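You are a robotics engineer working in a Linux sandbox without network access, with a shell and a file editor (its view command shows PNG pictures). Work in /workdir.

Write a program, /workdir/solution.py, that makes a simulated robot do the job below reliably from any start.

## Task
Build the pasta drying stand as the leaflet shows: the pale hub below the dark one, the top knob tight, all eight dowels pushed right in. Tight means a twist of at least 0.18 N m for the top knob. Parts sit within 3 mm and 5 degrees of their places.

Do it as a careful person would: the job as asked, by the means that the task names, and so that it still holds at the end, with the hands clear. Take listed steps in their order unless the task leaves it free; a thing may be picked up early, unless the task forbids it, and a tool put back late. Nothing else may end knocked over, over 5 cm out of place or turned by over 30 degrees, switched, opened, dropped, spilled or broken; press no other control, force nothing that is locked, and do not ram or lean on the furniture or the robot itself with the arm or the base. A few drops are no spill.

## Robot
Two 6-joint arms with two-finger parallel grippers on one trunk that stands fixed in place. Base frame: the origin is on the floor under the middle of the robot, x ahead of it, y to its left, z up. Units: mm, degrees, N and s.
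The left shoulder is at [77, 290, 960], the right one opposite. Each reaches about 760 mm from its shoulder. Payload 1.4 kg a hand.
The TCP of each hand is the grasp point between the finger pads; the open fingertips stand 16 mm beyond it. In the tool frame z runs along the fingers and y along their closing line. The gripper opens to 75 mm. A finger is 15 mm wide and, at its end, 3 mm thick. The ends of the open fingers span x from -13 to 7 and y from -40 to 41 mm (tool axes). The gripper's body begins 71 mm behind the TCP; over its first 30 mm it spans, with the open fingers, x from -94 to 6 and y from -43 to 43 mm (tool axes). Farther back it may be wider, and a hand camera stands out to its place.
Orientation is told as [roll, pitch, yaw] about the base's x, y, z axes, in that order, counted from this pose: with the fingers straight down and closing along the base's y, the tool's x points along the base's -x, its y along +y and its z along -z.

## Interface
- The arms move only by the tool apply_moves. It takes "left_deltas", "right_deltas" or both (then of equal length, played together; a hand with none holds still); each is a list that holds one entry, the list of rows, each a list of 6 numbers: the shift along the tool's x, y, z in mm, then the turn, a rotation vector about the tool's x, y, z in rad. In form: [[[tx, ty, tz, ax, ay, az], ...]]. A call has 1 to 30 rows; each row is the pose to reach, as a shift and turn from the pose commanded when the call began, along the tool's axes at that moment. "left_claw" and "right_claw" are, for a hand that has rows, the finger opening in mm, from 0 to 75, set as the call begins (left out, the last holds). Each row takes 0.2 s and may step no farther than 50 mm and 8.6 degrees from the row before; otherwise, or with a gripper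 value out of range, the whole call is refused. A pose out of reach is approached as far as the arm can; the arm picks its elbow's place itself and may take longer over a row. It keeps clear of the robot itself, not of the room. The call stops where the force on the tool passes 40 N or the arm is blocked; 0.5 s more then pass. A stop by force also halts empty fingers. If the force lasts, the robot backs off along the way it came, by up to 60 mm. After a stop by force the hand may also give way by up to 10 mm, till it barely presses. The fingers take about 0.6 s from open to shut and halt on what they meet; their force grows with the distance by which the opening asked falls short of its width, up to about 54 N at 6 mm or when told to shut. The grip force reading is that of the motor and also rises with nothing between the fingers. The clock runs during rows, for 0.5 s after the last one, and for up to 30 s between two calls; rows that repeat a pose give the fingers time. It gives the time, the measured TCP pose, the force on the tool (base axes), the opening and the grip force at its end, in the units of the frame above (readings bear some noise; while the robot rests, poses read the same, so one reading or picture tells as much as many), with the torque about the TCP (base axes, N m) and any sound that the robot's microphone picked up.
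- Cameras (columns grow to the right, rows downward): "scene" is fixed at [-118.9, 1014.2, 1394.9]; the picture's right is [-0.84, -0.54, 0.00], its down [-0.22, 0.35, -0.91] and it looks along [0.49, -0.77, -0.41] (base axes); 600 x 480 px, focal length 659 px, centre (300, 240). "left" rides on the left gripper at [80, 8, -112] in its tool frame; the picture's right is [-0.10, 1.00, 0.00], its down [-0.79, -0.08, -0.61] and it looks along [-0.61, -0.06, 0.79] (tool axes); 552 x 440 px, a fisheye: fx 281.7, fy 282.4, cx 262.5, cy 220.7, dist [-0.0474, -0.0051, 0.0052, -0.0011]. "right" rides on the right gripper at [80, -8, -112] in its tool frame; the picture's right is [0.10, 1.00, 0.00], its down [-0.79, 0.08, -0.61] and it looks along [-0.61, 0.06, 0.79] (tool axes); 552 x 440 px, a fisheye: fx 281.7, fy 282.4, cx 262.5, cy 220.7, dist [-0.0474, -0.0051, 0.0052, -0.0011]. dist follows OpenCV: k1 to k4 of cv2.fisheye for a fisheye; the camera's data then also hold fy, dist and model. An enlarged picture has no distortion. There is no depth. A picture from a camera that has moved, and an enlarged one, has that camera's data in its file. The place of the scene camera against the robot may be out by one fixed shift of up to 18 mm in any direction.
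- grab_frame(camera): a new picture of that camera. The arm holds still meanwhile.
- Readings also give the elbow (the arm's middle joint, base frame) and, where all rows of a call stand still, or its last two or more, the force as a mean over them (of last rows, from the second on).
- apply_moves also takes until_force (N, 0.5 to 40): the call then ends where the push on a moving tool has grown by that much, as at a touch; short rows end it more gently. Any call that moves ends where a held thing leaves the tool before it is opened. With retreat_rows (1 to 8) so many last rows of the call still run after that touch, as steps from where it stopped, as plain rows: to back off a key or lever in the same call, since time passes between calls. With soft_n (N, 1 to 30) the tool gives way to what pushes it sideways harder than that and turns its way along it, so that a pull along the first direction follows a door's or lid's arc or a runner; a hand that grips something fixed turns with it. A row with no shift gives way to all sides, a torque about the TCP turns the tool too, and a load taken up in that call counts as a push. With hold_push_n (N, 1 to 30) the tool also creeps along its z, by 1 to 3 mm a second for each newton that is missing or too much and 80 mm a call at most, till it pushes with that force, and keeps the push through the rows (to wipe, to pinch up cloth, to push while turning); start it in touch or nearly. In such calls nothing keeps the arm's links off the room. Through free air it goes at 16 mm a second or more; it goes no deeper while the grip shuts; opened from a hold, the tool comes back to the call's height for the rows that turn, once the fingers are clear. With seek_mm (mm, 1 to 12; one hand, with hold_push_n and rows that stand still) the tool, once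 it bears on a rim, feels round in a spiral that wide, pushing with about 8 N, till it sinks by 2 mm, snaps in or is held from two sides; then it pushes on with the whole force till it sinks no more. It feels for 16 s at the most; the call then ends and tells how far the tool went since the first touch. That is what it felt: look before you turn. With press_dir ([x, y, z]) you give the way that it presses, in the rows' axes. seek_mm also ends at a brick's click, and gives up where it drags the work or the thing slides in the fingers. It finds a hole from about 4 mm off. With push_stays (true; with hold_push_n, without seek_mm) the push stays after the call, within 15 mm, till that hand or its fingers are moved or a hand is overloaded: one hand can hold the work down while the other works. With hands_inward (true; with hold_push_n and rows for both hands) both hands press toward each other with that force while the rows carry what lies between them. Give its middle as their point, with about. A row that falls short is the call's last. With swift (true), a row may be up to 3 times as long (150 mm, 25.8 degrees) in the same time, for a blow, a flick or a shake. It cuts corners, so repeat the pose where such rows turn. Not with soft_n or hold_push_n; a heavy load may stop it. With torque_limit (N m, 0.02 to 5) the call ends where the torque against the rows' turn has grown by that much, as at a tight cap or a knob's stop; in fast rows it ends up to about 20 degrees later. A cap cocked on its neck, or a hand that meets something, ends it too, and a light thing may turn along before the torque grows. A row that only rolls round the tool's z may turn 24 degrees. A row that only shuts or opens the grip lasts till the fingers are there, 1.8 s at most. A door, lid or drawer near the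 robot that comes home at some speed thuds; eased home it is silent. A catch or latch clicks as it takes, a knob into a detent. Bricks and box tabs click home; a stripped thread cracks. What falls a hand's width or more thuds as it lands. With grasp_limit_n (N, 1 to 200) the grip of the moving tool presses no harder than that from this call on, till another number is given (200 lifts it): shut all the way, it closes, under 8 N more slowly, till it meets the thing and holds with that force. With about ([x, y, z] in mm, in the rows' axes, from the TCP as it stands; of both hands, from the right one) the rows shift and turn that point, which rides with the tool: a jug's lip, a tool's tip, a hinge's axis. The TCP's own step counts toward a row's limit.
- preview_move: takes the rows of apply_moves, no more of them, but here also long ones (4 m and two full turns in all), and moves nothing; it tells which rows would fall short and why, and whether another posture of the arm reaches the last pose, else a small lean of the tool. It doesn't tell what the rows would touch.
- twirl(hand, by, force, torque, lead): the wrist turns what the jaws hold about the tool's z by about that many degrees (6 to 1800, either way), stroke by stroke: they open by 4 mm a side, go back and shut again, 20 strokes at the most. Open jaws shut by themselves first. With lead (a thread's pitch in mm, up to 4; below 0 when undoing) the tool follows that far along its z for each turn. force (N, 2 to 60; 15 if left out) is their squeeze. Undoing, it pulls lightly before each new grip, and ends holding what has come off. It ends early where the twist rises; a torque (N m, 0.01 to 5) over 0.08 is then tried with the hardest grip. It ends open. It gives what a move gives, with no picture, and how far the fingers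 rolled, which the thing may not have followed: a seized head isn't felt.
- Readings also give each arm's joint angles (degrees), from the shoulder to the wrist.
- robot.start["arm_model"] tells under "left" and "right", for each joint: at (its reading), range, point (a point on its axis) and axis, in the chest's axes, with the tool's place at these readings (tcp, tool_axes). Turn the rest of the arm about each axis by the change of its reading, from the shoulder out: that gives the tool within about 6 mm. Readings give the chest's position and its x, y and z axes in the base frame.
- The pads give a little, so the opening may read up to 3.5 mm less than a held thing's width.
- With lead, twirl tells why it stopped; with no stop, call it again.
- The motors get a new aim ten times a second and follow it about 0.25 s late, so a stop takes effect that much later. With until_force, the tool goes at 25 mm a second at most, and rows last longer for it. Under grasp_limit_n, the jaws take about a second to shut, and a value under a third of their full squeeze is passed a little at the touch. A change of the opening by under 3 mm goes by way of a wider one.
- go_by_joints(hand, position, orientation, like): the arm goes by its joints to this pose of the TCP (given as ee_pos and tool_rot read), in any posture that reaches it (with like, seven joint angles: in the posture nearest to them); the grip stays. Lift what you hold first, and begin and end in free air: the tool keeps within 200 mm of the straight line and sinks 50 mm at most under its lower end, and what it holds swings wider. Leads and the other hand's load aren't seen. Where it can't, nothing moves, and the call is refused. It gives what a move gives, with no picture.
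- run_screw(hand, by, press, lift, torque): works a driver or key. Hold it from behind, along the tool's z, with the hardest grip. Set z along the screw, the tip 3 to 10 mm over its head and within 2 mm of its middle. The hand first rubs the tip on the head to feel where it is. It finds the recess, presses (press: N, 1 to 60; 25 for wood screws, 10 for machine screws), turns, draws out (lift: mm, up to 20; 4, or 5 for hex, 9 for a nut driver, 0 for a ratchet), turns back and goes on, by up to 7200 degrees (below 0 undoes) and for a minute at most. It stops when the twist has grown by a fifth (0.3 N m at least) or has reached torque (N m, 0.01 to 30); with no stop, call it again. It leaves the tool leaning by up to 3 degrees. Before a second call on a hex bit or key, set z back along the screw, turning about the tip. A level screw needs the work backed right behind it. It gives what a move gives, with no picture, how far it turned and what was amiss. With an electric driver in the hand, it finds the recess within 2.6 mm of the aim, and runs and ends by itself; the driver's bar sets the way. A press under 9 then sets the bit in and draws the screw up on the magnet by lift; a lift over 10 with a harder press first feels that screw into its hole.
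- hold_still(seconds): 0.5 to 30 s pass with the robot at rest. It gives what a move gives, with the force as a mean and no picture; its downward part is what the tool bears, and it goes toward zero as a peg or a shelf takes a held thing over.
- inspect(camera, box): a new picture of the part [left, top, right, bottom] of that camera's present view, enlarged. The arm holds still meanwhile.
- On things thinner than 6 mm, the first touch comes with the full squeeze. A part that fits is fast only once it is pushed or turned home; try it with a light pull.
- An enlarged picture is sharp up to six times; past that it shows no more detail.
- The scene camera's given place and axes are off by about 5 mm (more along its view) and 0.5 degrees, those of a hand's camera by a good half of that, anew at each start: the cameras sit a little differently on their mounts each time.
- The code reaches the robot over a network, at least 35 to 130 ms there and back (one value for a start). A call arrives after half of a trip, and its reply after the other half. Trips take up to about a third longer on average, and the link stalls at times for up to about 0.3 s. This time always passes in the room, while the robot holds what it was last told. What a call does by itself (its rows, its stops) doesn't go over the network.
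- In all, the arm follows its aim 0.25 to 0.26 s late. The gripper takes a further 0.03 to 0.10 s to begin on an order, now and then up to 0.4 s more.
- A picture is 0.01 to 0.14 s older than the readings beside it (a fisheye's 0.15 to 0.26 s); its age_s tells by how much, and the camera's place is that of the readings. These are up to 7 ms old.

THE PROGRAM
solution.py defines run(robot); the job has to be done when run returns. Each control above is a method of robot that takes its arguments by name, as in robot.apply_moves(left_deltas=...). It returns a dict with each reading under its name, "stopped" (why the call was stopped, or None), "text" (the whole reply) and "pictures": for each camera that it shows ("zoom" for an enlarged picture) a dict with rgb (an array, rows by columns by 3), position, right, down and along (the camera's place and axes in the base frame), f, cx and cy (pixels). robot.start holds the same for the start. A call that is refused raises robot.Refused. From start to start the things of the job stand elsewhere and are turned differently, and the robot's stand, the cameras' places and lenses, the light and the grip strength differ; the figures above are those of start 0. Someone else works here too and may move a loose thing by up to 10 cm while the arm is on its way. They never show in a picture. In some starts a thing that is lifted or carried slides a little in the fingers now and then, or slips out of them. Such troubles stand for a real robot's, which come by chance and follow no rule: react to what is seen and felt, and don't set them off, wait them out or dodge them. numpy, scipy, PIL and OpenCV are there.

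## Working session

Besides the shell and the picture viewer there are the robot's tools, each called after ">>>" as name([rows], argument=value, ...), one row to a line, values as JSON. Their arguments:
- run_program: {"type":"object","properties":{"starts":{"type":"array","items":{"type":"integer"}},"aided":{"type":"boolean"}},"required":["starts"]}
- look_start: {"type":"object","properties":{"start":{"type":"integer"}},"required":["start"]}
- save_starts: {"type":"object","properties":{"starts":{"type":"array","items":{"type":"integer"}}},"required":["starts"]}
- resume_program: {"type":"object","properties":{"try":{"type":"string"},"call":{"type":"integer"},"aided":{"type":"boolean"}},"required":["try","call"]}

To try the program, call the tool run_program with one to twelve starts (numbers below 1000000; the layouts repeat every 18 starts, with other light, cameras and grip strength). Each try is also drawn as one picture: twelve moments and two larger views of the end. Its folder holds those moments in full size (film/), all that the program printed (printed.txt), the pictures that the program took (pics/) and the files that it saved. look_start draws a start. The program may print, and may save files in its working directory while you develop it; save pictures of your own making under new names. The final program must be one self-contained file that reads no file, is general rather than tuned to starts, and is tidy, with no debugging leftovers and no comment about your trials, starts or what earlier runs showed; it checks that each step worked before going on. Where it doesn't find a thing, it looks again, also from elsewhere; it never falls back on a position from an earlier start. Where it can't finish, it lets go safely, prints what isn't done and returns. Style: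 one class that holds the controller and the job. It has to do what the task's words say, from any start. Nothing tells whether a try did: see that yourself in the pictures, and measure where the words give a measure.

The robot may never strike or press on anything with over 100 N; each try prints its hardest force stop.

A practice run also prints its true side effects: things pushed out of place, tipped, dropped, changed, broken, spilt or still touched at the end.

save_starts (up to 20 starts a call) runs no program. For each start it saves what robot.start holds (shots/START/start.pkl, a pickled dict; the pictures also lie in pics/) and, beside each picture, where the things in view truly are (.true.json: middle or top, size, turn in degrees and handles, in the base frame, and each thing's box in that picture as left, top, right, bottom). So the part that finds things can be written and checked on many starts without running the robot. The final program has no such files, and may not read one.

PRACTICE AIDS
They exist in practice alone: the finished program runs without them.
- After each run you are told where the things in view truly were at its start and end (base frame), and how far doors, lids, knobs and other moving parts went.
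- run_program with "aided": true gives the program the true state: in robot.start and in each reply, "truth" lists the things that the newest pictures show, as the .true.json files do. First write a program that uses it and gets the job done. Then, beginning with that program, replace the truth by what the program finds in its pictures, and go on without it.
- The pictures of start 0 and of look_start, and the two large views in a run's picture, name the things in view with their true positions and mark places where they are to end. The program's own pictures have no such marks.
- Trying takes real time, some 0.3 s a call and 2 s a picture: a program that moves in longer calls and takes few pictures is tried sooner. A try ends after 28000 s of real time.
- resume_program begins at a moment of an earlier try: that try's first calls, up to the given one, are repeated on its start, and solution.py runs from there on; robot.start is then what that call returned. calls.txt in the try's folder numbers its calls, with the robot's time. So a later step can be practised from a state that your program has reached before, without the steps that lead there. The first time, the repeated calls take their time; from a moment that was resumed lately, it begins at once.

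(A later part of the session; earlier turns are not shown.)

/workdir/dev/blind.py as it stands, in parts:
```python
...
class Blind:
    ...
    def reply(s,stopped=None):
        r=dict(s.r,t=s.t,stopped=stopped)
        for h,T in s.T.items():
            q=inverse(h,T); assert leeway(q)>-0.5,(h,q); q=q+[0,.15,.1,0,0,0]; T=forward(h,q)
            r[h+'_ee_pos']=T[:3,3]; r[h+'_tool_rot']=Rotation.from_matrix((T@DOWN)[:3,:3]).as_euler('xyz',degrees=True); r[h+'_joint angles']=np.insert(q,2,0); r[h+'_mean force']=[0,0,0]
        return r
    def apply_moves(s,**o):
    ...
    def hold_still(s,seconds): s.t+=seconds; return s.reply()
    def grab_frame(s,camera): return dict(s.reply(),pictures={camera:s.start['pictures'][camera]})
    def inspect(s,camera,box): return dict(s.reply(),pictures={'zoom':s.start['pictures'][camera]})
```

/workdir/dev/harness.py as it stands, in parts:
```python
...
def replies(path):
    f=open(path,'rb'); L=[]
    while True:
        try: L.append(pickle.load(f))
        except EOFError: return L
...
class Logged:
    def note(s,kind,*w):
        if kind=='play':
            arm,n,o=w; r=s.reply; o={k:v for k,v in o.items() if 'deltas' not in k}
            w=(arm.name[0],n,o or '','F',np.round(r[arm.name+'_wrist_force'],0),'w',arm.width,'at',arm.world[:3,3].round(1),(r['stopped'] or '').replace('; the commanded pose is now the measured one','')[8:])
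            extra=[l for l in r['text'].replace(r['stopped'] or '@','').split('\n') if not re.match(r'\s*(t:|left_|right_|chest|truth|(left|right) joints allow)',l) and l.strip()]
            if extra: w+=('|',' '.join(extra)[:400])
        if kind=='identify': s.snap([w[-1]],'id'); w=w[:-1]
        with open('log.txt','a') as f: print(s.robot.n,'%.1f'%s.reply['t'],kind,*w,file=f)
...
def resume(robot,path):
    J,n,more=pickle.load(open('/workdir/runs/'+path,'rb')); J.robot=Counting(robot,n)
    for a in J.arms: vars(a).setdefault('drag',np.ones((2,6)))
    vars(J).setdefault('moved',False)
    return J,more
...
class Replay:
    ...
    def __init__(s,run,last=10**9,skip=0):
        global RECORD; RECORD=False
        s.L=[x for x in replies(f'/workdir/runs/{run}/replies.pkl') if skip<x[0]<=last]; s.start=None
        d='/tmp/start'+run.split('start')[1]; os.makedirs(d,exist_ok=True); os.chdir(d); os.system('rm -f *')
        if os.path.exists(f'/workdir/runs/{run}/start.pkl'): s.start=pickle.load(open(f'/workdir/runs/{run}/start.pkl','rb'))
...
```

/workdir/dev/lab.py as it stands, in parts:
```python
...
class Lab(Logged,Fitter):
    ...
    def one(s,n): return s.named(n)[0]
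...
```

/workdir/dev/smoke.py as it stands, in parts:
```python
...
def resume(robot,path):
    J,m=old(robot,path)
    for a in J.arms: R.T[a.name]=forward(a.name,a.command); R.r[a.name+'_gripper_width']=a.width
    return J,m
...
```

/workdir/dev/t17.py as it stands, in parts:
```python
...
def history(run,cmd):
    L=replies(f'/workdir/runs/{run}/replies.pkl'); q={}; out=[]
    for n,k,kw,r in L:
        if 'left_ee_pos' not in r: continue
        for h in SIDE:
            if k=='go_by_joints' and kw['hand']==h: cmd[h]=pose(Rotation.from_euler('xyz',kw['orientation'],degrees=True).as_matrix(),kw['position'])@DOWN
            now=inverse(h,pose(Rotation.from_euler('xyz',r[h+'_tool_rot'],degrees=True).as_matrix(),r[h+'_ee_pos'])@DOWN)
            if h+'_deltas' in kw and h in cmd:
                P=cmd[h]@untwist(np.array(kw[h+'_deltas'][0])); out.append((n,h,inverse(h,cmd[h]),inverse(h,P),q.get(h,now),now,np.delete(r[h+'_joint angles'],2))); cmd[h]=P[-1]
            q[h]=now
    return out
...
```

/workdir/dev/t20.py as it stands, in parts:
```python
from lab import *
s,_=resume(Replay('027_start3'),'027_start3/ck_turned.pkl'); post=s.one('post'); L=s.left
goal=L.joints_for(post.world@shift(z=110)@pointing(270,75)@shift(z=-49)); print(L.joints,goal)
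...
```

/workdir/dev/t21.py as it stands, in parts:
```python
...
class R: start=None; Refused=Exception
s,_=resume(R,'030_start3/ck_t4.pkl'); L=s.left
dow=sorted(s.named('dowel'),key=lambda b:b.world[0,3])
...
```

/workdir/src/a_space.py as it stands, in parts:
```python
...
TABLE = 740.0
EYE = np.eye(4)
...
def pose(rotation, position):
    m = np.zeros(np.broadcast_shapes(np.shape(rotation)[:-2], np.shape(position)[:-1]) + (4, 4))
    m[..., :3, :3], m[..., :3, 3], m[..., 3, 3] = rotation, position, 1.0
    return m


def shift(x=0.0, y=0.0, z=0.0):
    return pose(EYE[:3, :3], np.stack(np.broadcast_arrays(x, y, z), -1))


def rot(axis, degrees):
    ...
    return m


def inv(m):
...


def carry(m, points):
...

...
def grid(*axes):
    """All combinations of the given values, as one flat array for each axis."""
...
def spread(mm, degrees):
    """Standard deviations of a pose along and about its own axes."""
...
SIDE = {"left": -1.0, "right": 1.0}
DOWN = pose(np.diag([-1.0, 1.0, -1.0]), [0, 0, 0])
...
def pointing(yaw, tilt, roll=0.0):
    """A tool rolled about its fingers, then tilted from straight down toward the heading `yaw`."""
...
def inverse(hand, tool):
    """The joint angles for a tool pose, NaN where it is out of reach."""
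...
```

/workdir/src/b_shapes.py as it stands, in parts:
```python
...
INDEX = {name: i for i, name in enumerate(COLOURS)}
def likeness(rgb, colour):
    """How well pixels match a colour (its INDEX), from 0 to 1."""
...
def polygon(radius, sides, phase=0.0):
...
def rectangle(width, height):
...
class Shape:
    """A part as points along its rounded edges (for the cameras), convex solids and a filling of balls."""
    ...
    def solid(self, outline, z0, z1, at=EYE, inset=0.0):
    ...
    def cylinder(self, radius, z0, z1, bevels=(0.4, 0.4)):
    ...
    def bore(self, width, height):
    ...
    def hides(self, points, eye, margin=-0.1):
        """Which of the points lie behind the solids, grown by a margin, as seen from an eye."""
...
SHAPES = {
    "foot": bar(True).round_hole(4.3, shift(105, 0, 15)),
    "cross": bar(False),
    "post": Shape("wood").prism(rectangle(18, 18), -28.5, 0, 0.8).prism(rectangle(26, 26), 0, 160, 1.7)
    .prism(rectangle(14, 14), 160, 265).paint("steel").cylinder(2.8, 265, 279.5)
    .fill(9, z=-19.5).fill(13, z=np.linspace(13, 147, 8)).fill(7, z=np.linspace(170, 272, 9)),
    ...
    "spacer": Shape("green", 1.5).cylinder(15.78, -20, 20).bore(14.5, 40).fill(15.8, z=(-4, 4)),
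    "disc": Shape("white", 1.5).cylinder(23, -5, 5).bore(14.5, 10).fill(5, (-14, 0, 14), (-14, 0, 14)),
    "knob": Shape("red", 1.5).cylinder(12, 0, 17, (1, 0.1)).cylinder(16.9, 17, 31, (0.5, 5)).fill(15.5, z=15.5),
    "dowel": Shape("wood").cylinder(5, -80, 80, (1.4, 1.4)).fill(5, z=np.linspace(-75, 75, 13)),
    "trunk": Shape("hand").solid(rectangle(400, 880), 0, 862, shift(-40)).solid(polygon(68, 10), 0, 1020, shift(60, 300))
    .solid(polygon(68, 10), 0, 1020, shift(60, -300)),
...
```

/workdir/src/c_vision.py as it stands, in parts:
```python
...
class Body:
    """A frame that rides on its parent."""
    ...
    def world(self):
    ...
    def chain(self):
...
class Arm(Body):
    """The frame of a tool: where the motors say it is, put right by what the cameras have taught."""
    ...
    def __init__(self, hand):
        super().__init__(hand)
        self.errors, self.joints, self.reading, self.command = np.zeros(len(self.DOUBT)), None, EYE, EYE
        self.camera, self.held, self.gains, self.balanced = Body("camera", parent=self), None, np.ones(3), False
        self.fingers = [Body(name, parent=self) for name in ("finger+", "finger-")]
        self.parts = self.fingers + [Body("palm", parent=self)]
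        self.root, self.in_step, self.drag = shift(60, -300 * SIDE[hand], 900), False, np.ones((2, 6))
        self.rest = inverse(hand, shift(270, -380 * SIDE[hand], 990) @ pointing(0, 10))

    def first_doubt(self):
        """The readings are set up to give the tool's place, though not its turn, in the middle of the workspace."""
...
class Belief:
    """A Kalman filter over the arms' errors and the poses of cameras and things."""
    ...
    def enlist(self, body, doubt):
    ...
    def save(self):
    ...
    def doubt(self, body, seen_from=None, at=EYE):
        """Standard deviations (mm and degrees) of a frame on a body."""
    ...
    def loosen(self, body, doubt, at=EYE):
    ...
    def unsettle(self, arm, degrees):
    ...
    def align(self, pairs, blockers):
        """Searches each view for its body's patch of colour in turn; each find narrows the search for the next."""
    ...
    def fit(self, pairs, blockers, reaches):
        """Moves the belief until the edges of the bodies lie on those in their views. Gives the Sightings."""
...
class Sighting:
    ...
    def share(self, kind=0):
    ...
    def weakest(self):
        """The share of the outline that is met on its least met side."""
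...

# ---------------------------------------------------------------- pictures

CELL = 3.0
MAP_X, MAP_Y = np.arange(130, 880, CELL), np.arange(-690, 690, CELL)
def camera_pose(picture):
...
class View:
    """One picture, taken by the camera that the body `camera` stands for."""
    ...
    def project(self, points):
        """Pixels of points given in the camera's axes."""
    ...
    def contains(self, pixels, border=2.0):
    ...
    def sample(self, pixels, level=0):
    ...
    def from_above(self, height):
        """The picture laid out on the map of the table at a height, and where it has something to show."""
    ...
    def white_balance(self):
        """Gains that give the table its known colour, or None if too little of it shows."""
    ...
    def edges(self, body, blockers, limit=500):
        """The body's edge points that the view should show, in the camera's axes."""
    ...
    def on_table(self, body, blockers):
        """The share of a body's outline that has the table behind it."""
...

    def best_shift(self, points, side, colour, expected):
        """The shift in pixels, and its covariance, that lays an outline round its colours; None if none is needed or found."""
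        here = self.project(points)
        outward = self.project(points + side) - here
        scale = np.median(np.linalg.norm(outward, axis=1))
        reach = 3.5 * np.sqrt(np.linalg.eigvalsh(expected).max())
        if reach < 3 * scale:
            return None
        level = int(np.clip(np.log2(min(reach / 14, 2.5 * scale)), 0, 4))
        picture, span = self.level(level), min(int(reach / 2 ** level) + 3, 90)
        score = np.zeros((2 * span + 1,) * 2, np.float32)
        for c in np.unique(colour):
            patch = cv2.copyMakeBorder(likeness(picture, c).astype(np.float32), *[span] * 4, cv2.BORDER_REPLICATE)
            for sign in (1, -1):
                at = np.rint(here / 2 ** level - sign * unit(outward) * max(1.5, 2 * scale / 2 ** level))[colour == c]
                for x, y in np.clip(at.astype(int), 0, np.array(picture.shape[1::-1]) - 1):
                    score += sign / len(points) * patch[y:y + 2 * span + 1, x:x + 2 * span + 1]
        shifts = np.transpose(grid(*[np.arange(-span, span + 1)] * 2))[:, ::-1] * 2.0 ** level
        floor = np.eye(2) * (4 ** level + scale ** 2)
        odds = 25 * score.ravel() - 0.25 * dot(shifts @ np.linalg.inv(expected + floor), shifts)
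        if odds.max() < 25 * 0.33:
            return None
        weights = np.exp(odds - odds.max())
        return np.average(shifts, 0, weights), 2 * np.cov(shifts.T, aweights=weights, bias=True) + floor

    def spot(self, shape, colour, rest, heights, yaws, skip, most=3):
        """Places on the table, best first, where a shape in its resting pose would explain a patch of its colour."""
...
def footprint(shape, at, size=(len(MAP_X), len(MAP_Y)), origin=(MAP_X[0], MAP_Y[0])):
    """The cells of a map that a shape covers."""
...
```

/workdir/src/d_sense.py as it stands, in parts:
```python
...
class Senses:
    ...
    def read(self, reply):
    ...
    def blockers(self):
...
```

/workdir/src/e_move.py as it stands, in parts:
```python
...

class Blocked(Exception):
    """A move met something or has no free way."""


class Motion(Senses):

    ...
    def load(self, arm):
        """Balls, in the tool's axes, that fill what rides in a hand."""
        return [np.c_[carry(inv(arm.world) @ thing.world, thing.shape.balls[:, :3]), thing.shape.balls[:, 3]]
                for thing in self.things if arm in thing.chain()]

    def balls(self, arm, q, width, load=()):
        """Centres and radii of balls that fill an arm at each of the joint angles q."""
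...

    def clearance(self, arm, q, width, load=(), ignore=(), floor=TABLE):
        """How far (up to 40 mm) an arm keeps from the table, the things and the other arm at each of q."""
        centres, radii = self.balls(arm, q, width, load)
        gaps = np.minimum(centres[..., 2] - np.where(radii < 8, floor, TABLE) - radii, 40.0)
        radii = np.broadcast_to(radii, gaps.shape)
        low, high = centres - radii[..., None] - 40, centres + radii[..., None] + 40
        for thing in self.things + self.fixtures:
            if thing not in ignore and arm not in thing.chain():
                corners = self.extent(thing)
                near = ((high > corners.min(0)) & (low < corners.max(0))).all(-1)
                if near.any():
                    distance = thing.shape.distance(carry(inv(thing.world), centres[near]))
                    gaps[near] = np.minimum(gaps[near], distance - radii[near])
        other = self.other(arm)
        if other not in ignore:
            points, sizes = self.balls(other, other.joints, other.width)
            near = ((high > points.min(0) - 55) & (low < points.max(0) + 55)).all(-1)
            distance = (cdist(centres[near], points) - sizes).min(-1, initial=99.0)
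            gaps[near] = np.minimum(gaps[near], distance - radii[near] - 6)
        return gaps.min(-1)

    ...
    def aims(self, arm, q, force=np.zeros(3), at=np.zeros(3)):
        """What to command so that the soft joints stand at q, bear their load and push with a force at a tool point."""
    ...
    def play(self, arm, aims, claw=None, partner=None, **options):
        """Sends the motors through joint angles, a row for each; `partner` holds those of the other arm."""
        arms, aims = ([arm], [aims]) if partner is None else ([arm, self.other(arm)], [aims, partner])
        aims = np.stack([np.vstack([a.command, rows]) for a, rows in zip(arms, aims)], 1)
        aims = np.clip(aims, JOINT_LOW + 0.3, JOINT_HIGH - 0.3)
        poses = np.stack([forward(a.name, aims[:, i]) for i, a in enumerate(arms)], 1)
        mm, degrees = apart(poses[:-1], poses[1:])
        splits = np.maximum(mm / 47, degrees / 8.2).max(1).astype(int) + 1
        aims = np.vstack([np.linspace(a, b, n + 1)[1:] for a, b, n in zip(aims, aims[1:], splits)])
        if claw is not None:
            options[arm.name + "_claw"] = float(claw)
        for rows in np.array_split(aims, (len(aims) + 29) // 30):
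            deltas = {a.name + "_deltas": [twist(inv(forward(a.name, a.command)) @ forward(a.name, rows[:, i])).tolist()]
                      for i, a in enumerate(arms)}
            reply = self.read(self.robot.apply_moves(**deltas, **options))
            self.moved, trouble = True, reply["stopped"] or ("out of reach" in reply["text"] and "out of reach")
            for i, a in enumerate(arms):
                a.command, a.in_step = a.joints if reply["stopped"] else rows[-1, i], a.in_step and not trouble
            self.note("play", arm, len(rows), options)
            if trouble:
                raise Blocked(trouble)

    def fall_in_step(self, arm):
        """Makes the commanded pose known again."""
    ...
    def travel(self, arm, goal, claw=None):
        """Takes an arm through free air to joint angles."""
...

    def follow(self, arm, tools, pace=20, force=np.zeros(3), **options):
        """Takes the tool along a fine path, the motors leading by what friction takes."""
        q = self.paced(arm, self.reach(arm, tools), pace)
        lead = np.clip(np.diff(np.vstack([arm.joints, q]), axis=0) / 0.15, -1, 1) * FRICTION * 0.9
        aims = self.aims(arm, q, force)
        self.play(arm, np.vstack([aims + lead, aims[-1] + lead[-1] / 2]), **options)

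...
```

View /workdir/v/a.png

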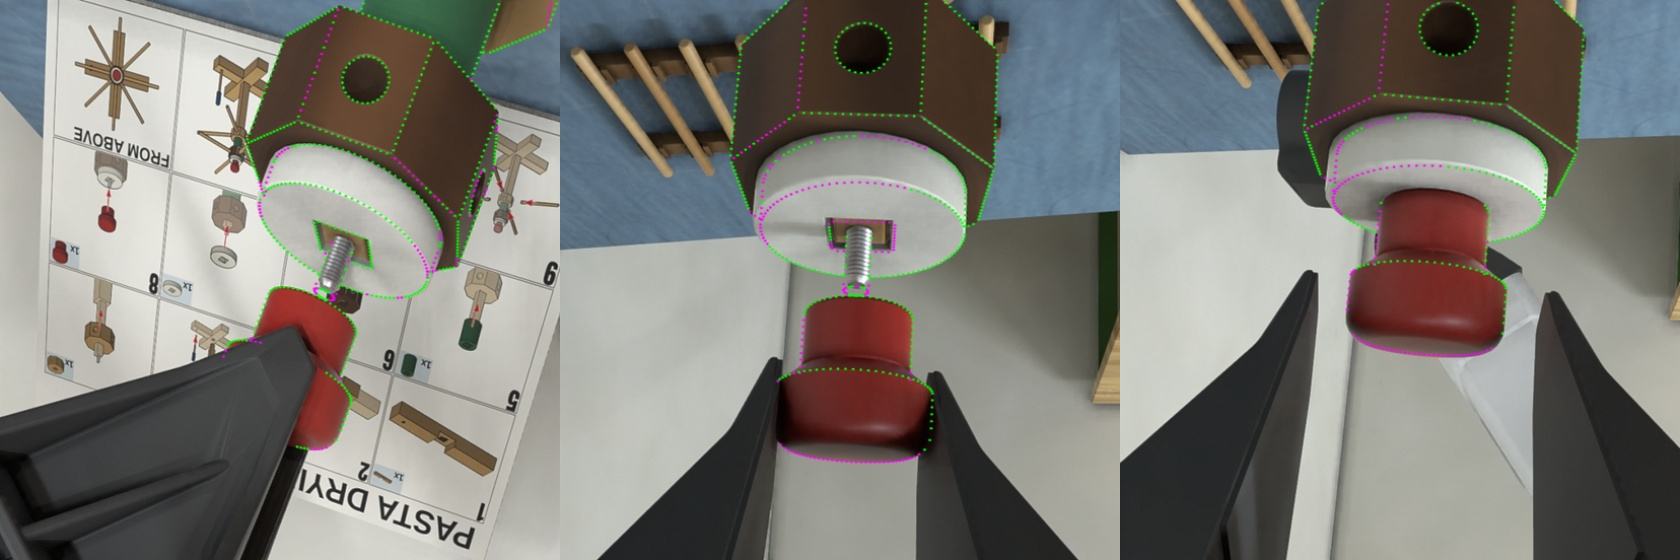

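```bash
cd /workdir; cat > dev/t22.py <<'EOF'
from lab import *
class R: start=None; Refused=Exception
sets=[]
for ck,run in (('027_start3/ck_knob.pkl','027_start3'),('030_start3/ck_t4.pkl','030_start3'),('025_start3/ck_disc_done.pkl','025_start3'),('025_start3/ck_disc.pkl','025_start3'),('027_start3/ck_turned.pkl','027_start3')):
    s,_=resume(R,ck); n=s.robot.n
    views=[View(r['pictures']['zoom'],a.camera,a.gains) for i,k,kw,r in replies(f'/workdir/runs/{run}/replies.pkl') if n-2<i<=n and k=='inspect' for a in s.arms if a.name==kw['camera']]
    for nm in ('disc','knob'):
        if s.one(nm).parent: s.belief.loosen(s.one(nm),spread(.4,.5))
    sets.append((s,views,s.belief.save()))
def shapes(p):
    return dict(disc=Shape("white", 1.5).cylinder(p[0], -5, 5,(p[1],p[1])).bore(p[8], 10),
      knob=Shape("red", 1.5).cylinder(p[2], 0, p[3], (p[4], 0.1)).cylinder(p[5], p[3], p[6], (p[9], p[7])))
def cost(p,show=False):
    S=shapes(p); tot=[]
    for s,views,saved in sets:
        s.belief.load(saved)
        for n in S: s.one(n).shape=S[n]
        G=s.belief.fit([(v,s.one(n)) for v in views for n in ('disc','knob','dark') if s.one(n).parent],s.blockers(),(1.6,1.2,1.2))
        for g in G:
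            if g.body.name in S: tot.append(np.where(g.weight>.1,1-1/(1+(g.left/.3)**2),1)[g.kind!=1])
        if show: print([(g.body.name,round(g.share(),2)) for g in G])
    return np.concatenate(tot).mean()
p=np.array([23.4,.8,11.8,17,1,16.9,30.6,5,14.5,.8]); c=cost(p,1)
for step in (.5,.25,.12):
    for i in range(len(p)):
        for sg in (1,-1):
            while True:
                q=p.copy(); q[i]+=sg*step*(2 if i in(4,7,9,3) else 1)
                if q.min()<.05 or (d:=cost(q))>c-1e-3: break
                p,c=q,d
    print(p,c)
cost(p,1)
EOF
cd dev; time python3 -W ignore t22.py
```

```text
[('disc', np.float64(0.78)), ('knob', np.float64(0.74)), ('dark', np.float64(0.85)), ('disc', np.float64(0.79)), ('knob', np.float64(0.61)), ('dark', np.float64(0.96))]
[('disc', np.float64(0.72)), ('knob', np.float64(0.52)), ('dark', np.float64(0.96))]
[('disc', np.float64(0.85)), ('dark', np.float64(0.97)), ('disc', np.float64(0.78)), ('dark', np.float64(0.7))]
[('disc', np.float64(0.64)), ('dark', np.float64(1.0)), ('disc', np.float64(0.87)), ('dark', np.float64(0.8))]
[('disc', np.float64(0.73)), ('knob', np.float64(0.82)), ('dark', np.float64(0.7)), ('disc', np.float64(0.8)), ('knob', np.float64(0.6)), ('dark', np.float64(0.71))]
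[23.9  0.8 11.8 17.   1.  16.9 31.1  5.  15.   0.8] 0.22527669264855307
[23.9  0.8 11.8 17.   0.5 16.9 31.1  5.  15.   0.3] 0.22243712693635176
[23.9   0.8  11.8  17.    0.26 16.9  30.98  5.   14.88  0.3 ] 0.21721789371372283
[('disc', np.float64(0.96)), ('knob', np.float64(0.84)), ('dark', np.float64(0.85)), ('disc', np.float64(0.96)), ('knob', np.float64(0.61)), ('dark', np.float64(0.97))]
[('disc', np.float64(0.91)), ('knob', np.float64(0.54)), ('dark', np.float64(0.97))]
[('disc', np.float64(0.94)), ('dark', np.float64(0.97)), ('disc', np.float64(0.98)), ('dark', np.float64(0.71))]
[('disc', np.float64(0.92)), ('dark', np.float64(1.0)), ('disc', np.float64(0.98)), ('dark', np.float64(0.8))]
[('disc', np.float64(0.9)), ('knob', np.float64(0.91)), ('dark', np.float64(0.72)), ('disc', np.float64(0.95)), ('knob', np.float64(0.64)), ('dark', np.float64(0.77))]
real	0m27.221s
user	0m26.187s
sys	0m0.395s
```

```bash
cd /workdir; sed -i 's/"disc": Shape("white", 1.5).cylinder(23, -5, 5).bore(14.5, 10)/"disc": Shape("white", 1.5).cylinder(23.9, -5, 5, (0.8, 0.8)).bore(14.9, 10)/' src/b_shapes.py; grep -h "right_claw': 0.0" runs/025_start3/log.txt | cut -c1-150; cat > dev/t23.py <<'EOF'
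exec(open('t22.py').read().split('p=np.array')[0])
def rep(p):
  S=shapes(p)
  for s,views,saved in sets:
    if not s.one('knob').parent: continue
    s.belief.load(saved)
    for n in S: s.one(n).shape=S[n]
    for g in s.belief.fit([(v,s.one(n)) for v in views for n in ('disc','knob','dark')],s.blockers(),(1.6,1.6,1.6)):
        if g.body.name=='knob':
            P=carry(inv(g.body.world)@g.view.camera.world,g.edges[0]); z=P[:,2]; r=np.hypot(P[:,0],P[:,1]); o=[]
            for nm,k in (('bot',z<1.1),('neck',(z>1.1)&(z<16.8)&(r<13)),('nktop',(z>16.8)&(r<13)&(z<18)),('under',(r>13)&(z<17.8)),('head',(z>17.8)&(z<26)),('round',(z>26)&(z<29.5)),('top',z>29.5)):
                k=k&(g.kind==0)
                if k.any(): o.append('%s %d %.2f w%.1f'%(nm,k.sum(),np.median(g.left[k]),np.median(g.weight[k])))
            print(g.view.camera.parent.name[0],round(g.share(),2),' | '.join(o))
rep([23.9,.8,11.8,17,.5,16.9,31,5,14.9,.3])
EOF
cd dev; python3 -W ignore t23.py
```

```text
268 354.7 play r 1 {'grasp_limit_n': 200, 'right_claw': 0.0} F [ 1. -1.  1.] w 30.8 at [535.7 -58.6 762.6] 
325 431.5 play r 1 {'grasp_limit_n': 200, 'right_claw': 0.0} F [-1. -0.  0.] w 55.9 at [ 458.6 -282.2  760. ] 
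386 507.6 play r 1 {'grasp_limit_n': 200, 'right_claw': 0.0} F [ 1.  0. -1.] w 45.0 at [ 543.4 -277.7  758.6] 
l 0.85 bot 24 0.06 w1.0 | neck 16 0.03 w1.0 | under 23 -0.05 w1.0 | head 7 0.02 w0.2 | round 1 -0.00 w0.4 | top 9 0.05 w0.4
r 0.6 bot 23 0.00 w1.0 | neck 18 -0.09 w0.2 | under 31 -0.06 w1.0 | head 5 -0.24 w1.0 | round 2 -0.27 w0.7 | top 34 -2.04 w0.0
r 0.53 bot 10 0.01 w1.0 | neck 18 -0.28 w0.7 | under 32 -0.04 w1.0 | head 10 -0.88 w0.5 | round 1 0.10 w0.3 | top 34 -2.02 w0.0
l 0.92 bot 23 -0.03 w1.0 | neck 15 0.01 w1.0 | under 24 -0.03 w1.0 | head 5 0.06 w1.0 | round 2 -0.01 w1.0 | top 10 0.03 w1.0
r 0.67 bot 23 -0.03 w1.0 | neck 16 0.05 w1.0 | under 31 -0.01 w1.0 | head 5 -0.22 w1.0 | round 1 -0.32 w0.8 | top 34 -2.04 w0.0
```

```bash
cd /workdir; mkdir -p old/src1; cp src/*.py dev/lab.py old/src1/; python3 - <<'EOF'
p='src/b_shapes.py'; s=open(p).read()
s=s.replace('cylinder(12, 0, 17, (1, 0.1)).cylinder(16.9, 17, 31, (0.5, 5))','cylinder(11.8, 0, 17, (0.5, 0.1)).cylinder(16.9, 17, 31, (0.3, 5))')
s=s.replace('''    "trunk":''','''    "rails": Shape("dark").solid(rectangle(16, 44) + [9, 0], 42, 58).solid(rectangle(16, 44) + [9, 0], -58, -42),
    "trunk":''')
open(p,'w').write(s)
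p='src/c_vision.py'; s=open(p).read()
s=s.replace('''    def best_shift(self''','''    def bare(self, body, blockers):
        """Whether the table shows where a body should be."""
        points, eye = carry(body.world, body.shape.balls[:, :3]), self.camera.world[:3, 3]
        for other in blockers:
            if other is not body and len(points):
                back = inv(other.world)
                points = points[~other.shape.hides(carry(back, points), carry(back, eye))]
        pixels = self.pixels(points)
        pixels = pixels[self.contains(pixels)]
        return len(pixels) > 0 and np.mean(likeness(self.sample(pixels[:, None]), INDEX["table"]) > 0.3) > 0.6

    def best_shift(self''')
s=s.replace('''        self.rest = inverse(hand, shift(270, -380 * SIDE[hand], 990) @ pointing(0, 10))
''','''        self.rest = self.outlook(270, 380, 990, 0, 10)

    def outlook(self, x, y, z, yaw, tilt):
        """Joint angles for a place and a heading that are counted toward the arm's own side."""
        side = -SIDE[self.name]
        return inverse(self.name, shift(x, side * y, z) @ pointing(side * yaw, tilt))
''')
open(p,'w').write(s)
EOF
cat > src/d_sense.py <<'EOF'
from c_vision import *


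# ---------------------------------------------------------------- the parts and their places

# How each kind of part lies on the table: colour, pose, heights at which its footprint is solid, its symmetry about
# the vertical and the turns about its own axis that its footprint leaves open.
LYING = {
    "knob": ("red", EYE, (18, 28), 1, (0,)),
    "spacer": ("green", shift(z=20), (2, 38), 1, range(0, 90, 15)),
    "disc": ("white", shift(z=5), (2, 8), 1, range(0, 90, 15)),
    "dark": ("dark", shift(z=14), (2, 26), 1, range(0, 90, 15)),
    "block": ("wood", shift(z=15), (2, 28), 90, (0,)),
    "post": ("wood", shift(-125, 0, 13) @ rot("y", 90), (8, 19), 360, (0,)),
    "foot": ("wood", shift(z=15), (2, 14), 180, (0, 180)),
    "cross": ("wood", shift(z=15), (16, 28), 180, (0,)),
    "pale": ("wood", shift(z=14), (2, 26), 1, range(0, 90, 15)),
    "dowel": ("wood", shift(z=17) @ rot("y", 90), (17,), 180, (0,)),
}
# The same for parts that have fallen over.
FALLEN = {
    "spacer": ("green", shift(z=15.8) @ rot("y", 90), (12, 20), 180, range(0, 90, 15)),
    "dark": ("dark", shift(z=28) @ rot("y", 90), (18, 38), 180, (0, 45)),
    "pale": ("wood", shift(z=28) @ rot("y", 90), (18, 38), 180, (0, 45)),
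    "dowel": ("wood", shift(z=5) @ rot("y", 90), (5,), 180, (0,)),
}
ROD_IN_BLOCK = shift(z=63)


class GiveUp(Exception):
    """The job cannot go on."""


class Blocked(Exception):
    """A step has met trouble, and may be tried again."""


class Senses:
    def __init__(self, robot):
        self.robot, self.belief, self.things, self.fixtures = robot, Belief(), [], [Body("trunk")]
        self.left, self.right = self.arms = Arm("left"), Arm("right")
        for arm in self.arms:
            self.belief.enlist(arm, arm.first_doubt())
            self.belief.enlist(arm.camera, spread(2.5, 0.4))
        self.blue, self.paper = np.zeros((2, len(MAP_X), len(MAP_Y)), np.uint8)
        self.moved, self.site, self.mating, self.tight, self.setbacks = False, None, None, False, 0
        self.read(robot.start)
        for arm in self.arms:
            arm.camera.local = inv(arm.reading) @ camera_pose(robot.start["pictures"][arm.name])

    # ------------------------------------------------------------ what is known

    def read(self, reply):
        self.reply = reply
        for arm in self.arms:
            turn = Rotation.from_euler("xyz", reply[arm.name + "_tool_rot"], degrees=True).as_matrix()
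            reading = pose(turn, reply[arm.name + "_ee_pos"]) @ DOWN
            joints, told = inverse(arm.name, reading), np.delete(reply[arm.name + "_joint angles"], 2)
            self.belief.follow(arm, reading, joints if np.abs(joints - told).max() < 1 else told)
            arm.width = reply[arm.name + "_gripper_width"]
            for finger, side in zip(arm.fingers, (1, -1)):
                finger.local = shift(y=side * arm.width / 2)
        return reply

    def other(self, arm):
        return self.right if arm is self.left else self.left

    def named(self, name):
        return [thing for thing in self.things if thing.name == name]

    def one(self, name):
        return next(iter(self.named(name)), None)

    def riders(self, body):
        """A body and the things that ride on it."""
        return [thing for thing in self.things if body in thing.chain()]

    def lacking(self, name):
        return len(self.named(name)) < (8 if name == "dowel" else 1)

    def forget(self, body):
        self.things = [thing for thing in self.things if body not in thing.chain()]
        self.fixtures = [fixture for fixture in self.fixtures if body not in fixture.chain()]

    def blockers(self):
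        return self.things + self.left.parts + self.right.parts

    @staticmethod
    def extent(*bodies):
        return np.vstack([carry(body.world, corners) for body in bodies for corners in body.shape.corners])

    def loosen_on_table(self, thing, mm, degrees):
        middle = shift(*self.extent(thing).mean(0))
        self.belief.loosen(thing, spread((mm, mm, 0.6 if thing.name == "dowel" else 0.1), (0.1, 0.1, degrees)),
                           inv(thing.world) @ middle)

    # ------------------------------------------------------------ seeing

    def steady(self):
        """Lets the arms come to rest, since a picture is older than the readings."""
        if self.moved:
            self.moved = False
            self.read(self.robot.hold_still(seconds=0.5))

    def wide_view(self, arm):
        self.steady()
        picture = self.robot.grab_frame(camera=arm.name)["pictures"][arm.name]
        arm.lens = View(picture, arm.camera)
        gains = arm.lens.white_balance()
        if gains is not None and not arm.balanced:
            arm.gains, arm.balanced = gains / gains[1], True
        return View(picture, arm.camera, arm.gains * (1.0 if gains is None else gains[1]))

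    def close_view(self, arm, points, margin=12):
        """An enlarged picture round some points, or None if they are out of sight."""
        self.steady()
        seen = carry(inv(arm.camera.world), points)
        pixels = arm.lens.project(seen)
        pixels = pixels[arm.lens.contains(pixels) & (seen[:, 2] > 10)]
        if not len(pixels):
            return None
        half = np.clip(np.ptp(pixels, axis=0).max() / 2 + margin, 40, 170)
        middle = np.clip((pixels.min(0) + pixels.max(0)) / 2, half, arm.lens.size - half)
        box = np.r_[middle - half, middle + half].astype(int).tolist()
        picture = self.robot.inspect(camera=arm.name, box=box)["pictures"]["zoom"]
        return View(picture, arm.camera, arm.gains)

    def track(self, views, bodies):
        """Fits bodies to the views, leaving out what is not where it should be. Gives the bodies met and missed."""
        for view in views:
            self.belief.unsettle(view.camera.parent, 0.03)
        blockers, saved, self.sightings = self.blockers(), self.belief.save(), []
        shown = [(v, b) for v in views for b in bodies if (v.edges(b, blockers, 100)[4] == 0).sum() > 8]
        pairs = shown
        while pairs:
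            self.belief.align(pairs, blockers)
            self.sightings = self.belief.fit(pairs, blockers, (5, 3.5, 2.2, 1.4, 1))
            marks = {(s.view, s.body): min(s.share(), s.weakest() + 0.1) for s in self.sightings}
            worst = min(marks.values(), default=0)
            pairs = [pair for pair, mark in marks.items() if mark > min(worst + 0.2, 0.42)]
            if worst > 0.42:
                break
            self.belief.load(saved)
        met = {body for _, body in pairs}
        self.note("track", views, met, {body for _, body in shown} - met)
        return met, {body for _, body in shown} - met

    def sideways_doubt(self, body, arm):
        middle = carry(inv(arm.camera.world), self.extent(body).mean(0))
        return self.belief.doubt(body, arm.camera, inv(body.world) @ arm.camera.world @ shift(*middle))[:2].max()

    def observe(self, arms, points, main, others=()):
        """Looks closely at the bodies round some points, after a wide view if the main ones are in doubt."""
        for arm in arms:
            if max(self.sideways_doubt(body, arm) for body in main) > 2:
                self.track([self.wide_view(arm)], self.things)
        views = [view for arm in arms if (view := self.close_view(arm, points))]
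        return self.track(views, list(dict.fromkeys([*main, *others])))[0]

    # ------------------------------------------------------------ finding things

    def look_around(self, arm, names=()):
        """Takes a wide view, brings the things in it up to date and searches it for the named ones."""
        view = self.wide_view(arm)
        missed = self.track([view], self.things)[1]
        for thing in [thing for thing in self.things if thing in missed and thing.parent is None]:
            if thing.name == "block" or len(self.riders(thing)) == 1:
                self.question(arm, view, thing)
        self.discover(arm, view, names)
        return view

    def question(self, arm, view, thing):
        """Searches anew for a thing that was missed; it stays as it was unless it is found or plainly gone."""
        known, count, bare = (self.things, self.fixtures), len(self.named(thing.name)), view.bare(thing, self.blockers())
        self.forget(thing)
        self.discover(arm, view, [thing.name])
        self.note("question", thing.name, thing.world[:2, 3], "bare", bare, "found", len(self.named(thing.name)) >= count)
        if not bare and len(self.named(thing.name)) < count:
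            self.things, self.fixtures = known

    def discover(self, arm, view, names):
        """Searches a view for parts that are not known yet."""
        for ways in (LYING, FALLEN) if self.setbacks else (LYING,):
            for name in [name for name in ways if name in names]:
                colour, rest, heights, symmetry, _ = ways[name]
                tried = np.zeros(self.blue.shape, np.float32)
                while self.lacking(name):
                    taken = sum((footprint(thing.shape, thing.world) for thing in self.things
                                 if self.extent(thing)[:, 2].min() < TABLE + 20), tried)
                    skip = cv2.dilate(taken, np.ones((5, 5))) > 0
                    found = False
                    for place in view.spot(SHAPES[name], colour, rest, heights, range(0, symmetry, 5), skip):
                        tried += footprint(SHAPES[name], place)
                        found |= self.lacking(name) and self.identify(arm, view, name, place, ways)
                    if not found:
                        break

    def identify(self, arm, view, name, place, ways):
        """Tries which part, turned which way, best explains the picture at a place, and adds it if one does."""
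        with_rod = name == "block" and self.lacking("rod")
        corners = self.extent(Body(name, place), *[Body("rod", place @ ROD_IN_BLOCK)] * with_rod)
        covered = np.any([part.shape.hides(carry(back := inv(part.world), corners), carry(back, arm.camera.world[:3, 3]), 3)
                          for part in arm.parts], 0)
        if not view.contains(view.pixels(corners), 5).all() or covered.mean() > 0.1:
            return False
        if view.on_table(Body(name, place), arm.parts) < 0.2:
            return False
        if name in ("pale", "block", "dark"):
            top = view.sample(view.pixels(carry(place, np.c_[polygon(19, 12), np.full(12, 14)]))[:, None])
            if (np.median(top[..., 1]) < 72) != (name == "dark"):
                return False
        if with_rod:
            grip = view.pixels(carry(place @ ROD_IN_BLOCK, np.transpose(grid(range(-15, 16, 5), range(-15, 16, 5), 50))))
            if likeness(view.sample(grip[:, None]), INDEX["blue"]).max() < 0.3:
                return False
        view, saved, results = self.close_view(arm, corners), self.belief.save(), []
        for rival in ("foot", "cross") if name in ("foot", "cross") else (name,):
            for turn in ways[rival][4]:
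                body = self.belief.enlist(Body(rival, place @ rot("z", turn)), np.zeros(6))
                self.loosen_on_table(body, 30, 10)
                group = [body] + [self.belief.enlist(Body("rod", ROD_IN_BLOCK, body), spread(0.5, 1.5))
                                  for _ in range(with_rod)]
                blockers = self.blockers() + group
                seen = self.belief.fit([(view, b) for b in group], blockers, (9, 7, 5, 3, 2, 1.3))
                if len(seen) == len(group):
                    alone = view.on_table(body, blockers) > (0.6 if name == "dowel" else 0.35)
                    good = alone and seen[0].weakest() > 0.5 and min(s.share() for s in seen) > 0.65
                    results.append((seen[0].share() + 0.5 * seen[0].share(2), good, group, self.belief.save(), seen))
                self.belief.load(saved)
        if not results:
            return False
        mark, good, group, fitted, self.sightings = max(results, key=lambda result: result[0])
        self.note("identify", name, place[:2, 3].round(), group[0].name, good, np.sort([r[0] for r in results])[::-1][:3], view)
        if not good or not self.lacking(group[0].name):
            return False
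        self.belief.load(fitted)
        self.things = self.things + group
        if name == "dowel" and ways is LYING:
            self.fixtures = self.fixtures + [Body("rails", parent=group[0])]
        return True

    def chart(self, view):
        """Notes where a view shows the table, and where paper."""
        rgb, inside = view.from_above(TABLE)
        self.blue |= cv2.morphologyEx((inside & (likeness(rgb, INDEX["table"]) > 0.5)).astype(np.uint8),
                                      cv2.MORPH_OPEN, np.ones((7, 7)))
        self.paper |= inside & (likeness(rgb, INDEX["white"]) > 0.3)

    def finish_chart(self):
        """Works out the table's outline, and sets up what stands on it as paper, the leaflet, as an obstacle."""
        _, labels, stats, _ = cv2.connectedComponentsWithStats(self.blue)
        outline = cv2.convexHull(cv2.findNonZero((labels == stats[1:, 4].argmax() + 1).astype(np.uint8)))
        cells = outline[:, 0, ::-1] * CELL + [MAP_X[0], MAP_Y[0]]
        self.table = Shape("table").solid(cells, -1000, 1000)
        paper = self.paper & ~self.blue & cv2.fillConvexPoly(np.zeros_like(self.blue), outline, 1)
        paper = cv2.morphologyEx(cv2.dilate(paper, np.ones((5, 5))), cv2.MORPH_OPEN, np.ones((29, 29)))
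        for contour in cv2.findContours(paper, cv2.RETR_EXTERNAL, cv2.CHAIN_APPROX_SIMPLE)[0]:
            self.fixtures.append(leaflet := Body("leaflet"))
            leaflet.shape = Shape("white").solid(contour[:, 0, ::-1] * CELL + [MAP_X[0], MAP_Y[0]], TABLE, TABLE + 320)

    def note(self, *words):
        pass
EOF
python3 - <<'EOF'
p='/workdir/src/e_move.py'; s=open(p).read()
s=s.replace('''class Blocked(Exception):
    """A move met something or has no free way."""


''','')
s=s.replace('''    def clearance(self, arm, q, width, load=(), ignore=(), floor=TABLE):''','''    def clearance(self, arm, q, width, load=(), ignore=(), floor=TABLE, other_at=None):''')
s=s.replace("self.balls(other, other.joints, other.width)","self.balls(other, other.joints if other_at is None else other_at, other.width)")
s=s.replace("distance - radii[near] - 6)","distance - radii[near] - 14)").replace("points.min(0) - 55) & (low < points.max(0) + 55)","points.min(0) - 65) & (low < points.max(0) + 65)")
s=s.replace('''        return [np.c_[carry(inv(arm.world) @ thing.world, thing.shape.balls[:, :3]), thing.shape.balls[:, 3]]
                for thing in self.things if arm in thing.chain()]''','''        return [np.c_[carry(inv(arm.world) @ thing.world, thing.shape.balls[:, :3]), thing.shape.balls[:, 3]]
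                for thing in self.riders(arm)]''')
s=s.replace('''            reply = self.read(self.robot.apply_moves(**deltas, **options))
            self.moved, trouble = True, reply["stopped"] or ("out of reach" in reply["text"] and "out of reach")
            for i, a in enumerate(arms):
                a.command, a.in_step = a.joints if reply["stopped"] else rows[-1, i], a.in_step and not trouble
            self.note("play", arm, len(rows), options)
            if trouble:
                raise Blocked(trouble)
''','''            reply = self.read(self.robot.apply_moves(**deltas, **options))
            self.moved = True
            for i, a in enumerate(arms):
                a.command = a.joints if reply["stopped"] else rows[-1, i]
            self.note("play", arm, len(rows), options)
            if reply["stopped"] or "out of reach" in reply["text"]:
                self.left.in_step = self.right.in_step = False
                raise Blocked(reply["stopped"] or "out of reach")
''')
s=s.replace('''    def follow(self, arm, tools, pace=20, force=np.zeros(3), **options):
        """Takes the tool along a fine path, the motors leading by what friction takes."""''','''    def park(self, arm):
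        """Takes an empty arm out of the way."""
        places = np.array([arm.outlook(270, y, 990, 0, 10) for y in (380, 450, 520)])
        goal = places[self.clearance(arm, places, arm.width).round().argmax()]
        if np.abs(goal - arm.joints).max() > 3:
            self.travel(arm, goal)

    def follow(self, arm, tools, pace=20, force=np.zeros(3), **options):
        """Takes the tool along a fine path, the motors leading by what friction takes; the fingers go first."""''')
s=s.replace('''        self.play(arm, np.vstack([aims + lead, aims[-1] + lead[-1] / 2]), **options)''','''        wait = [arm.command] * (2 if "claw" in options else 0)
        self.play(arm, np.vstack([*wait, aims + lead, aims[-1] + lead[-1] / 2]), **options)''')
open(p,'w').write(s)
EOF
```

```text
(no output)
```

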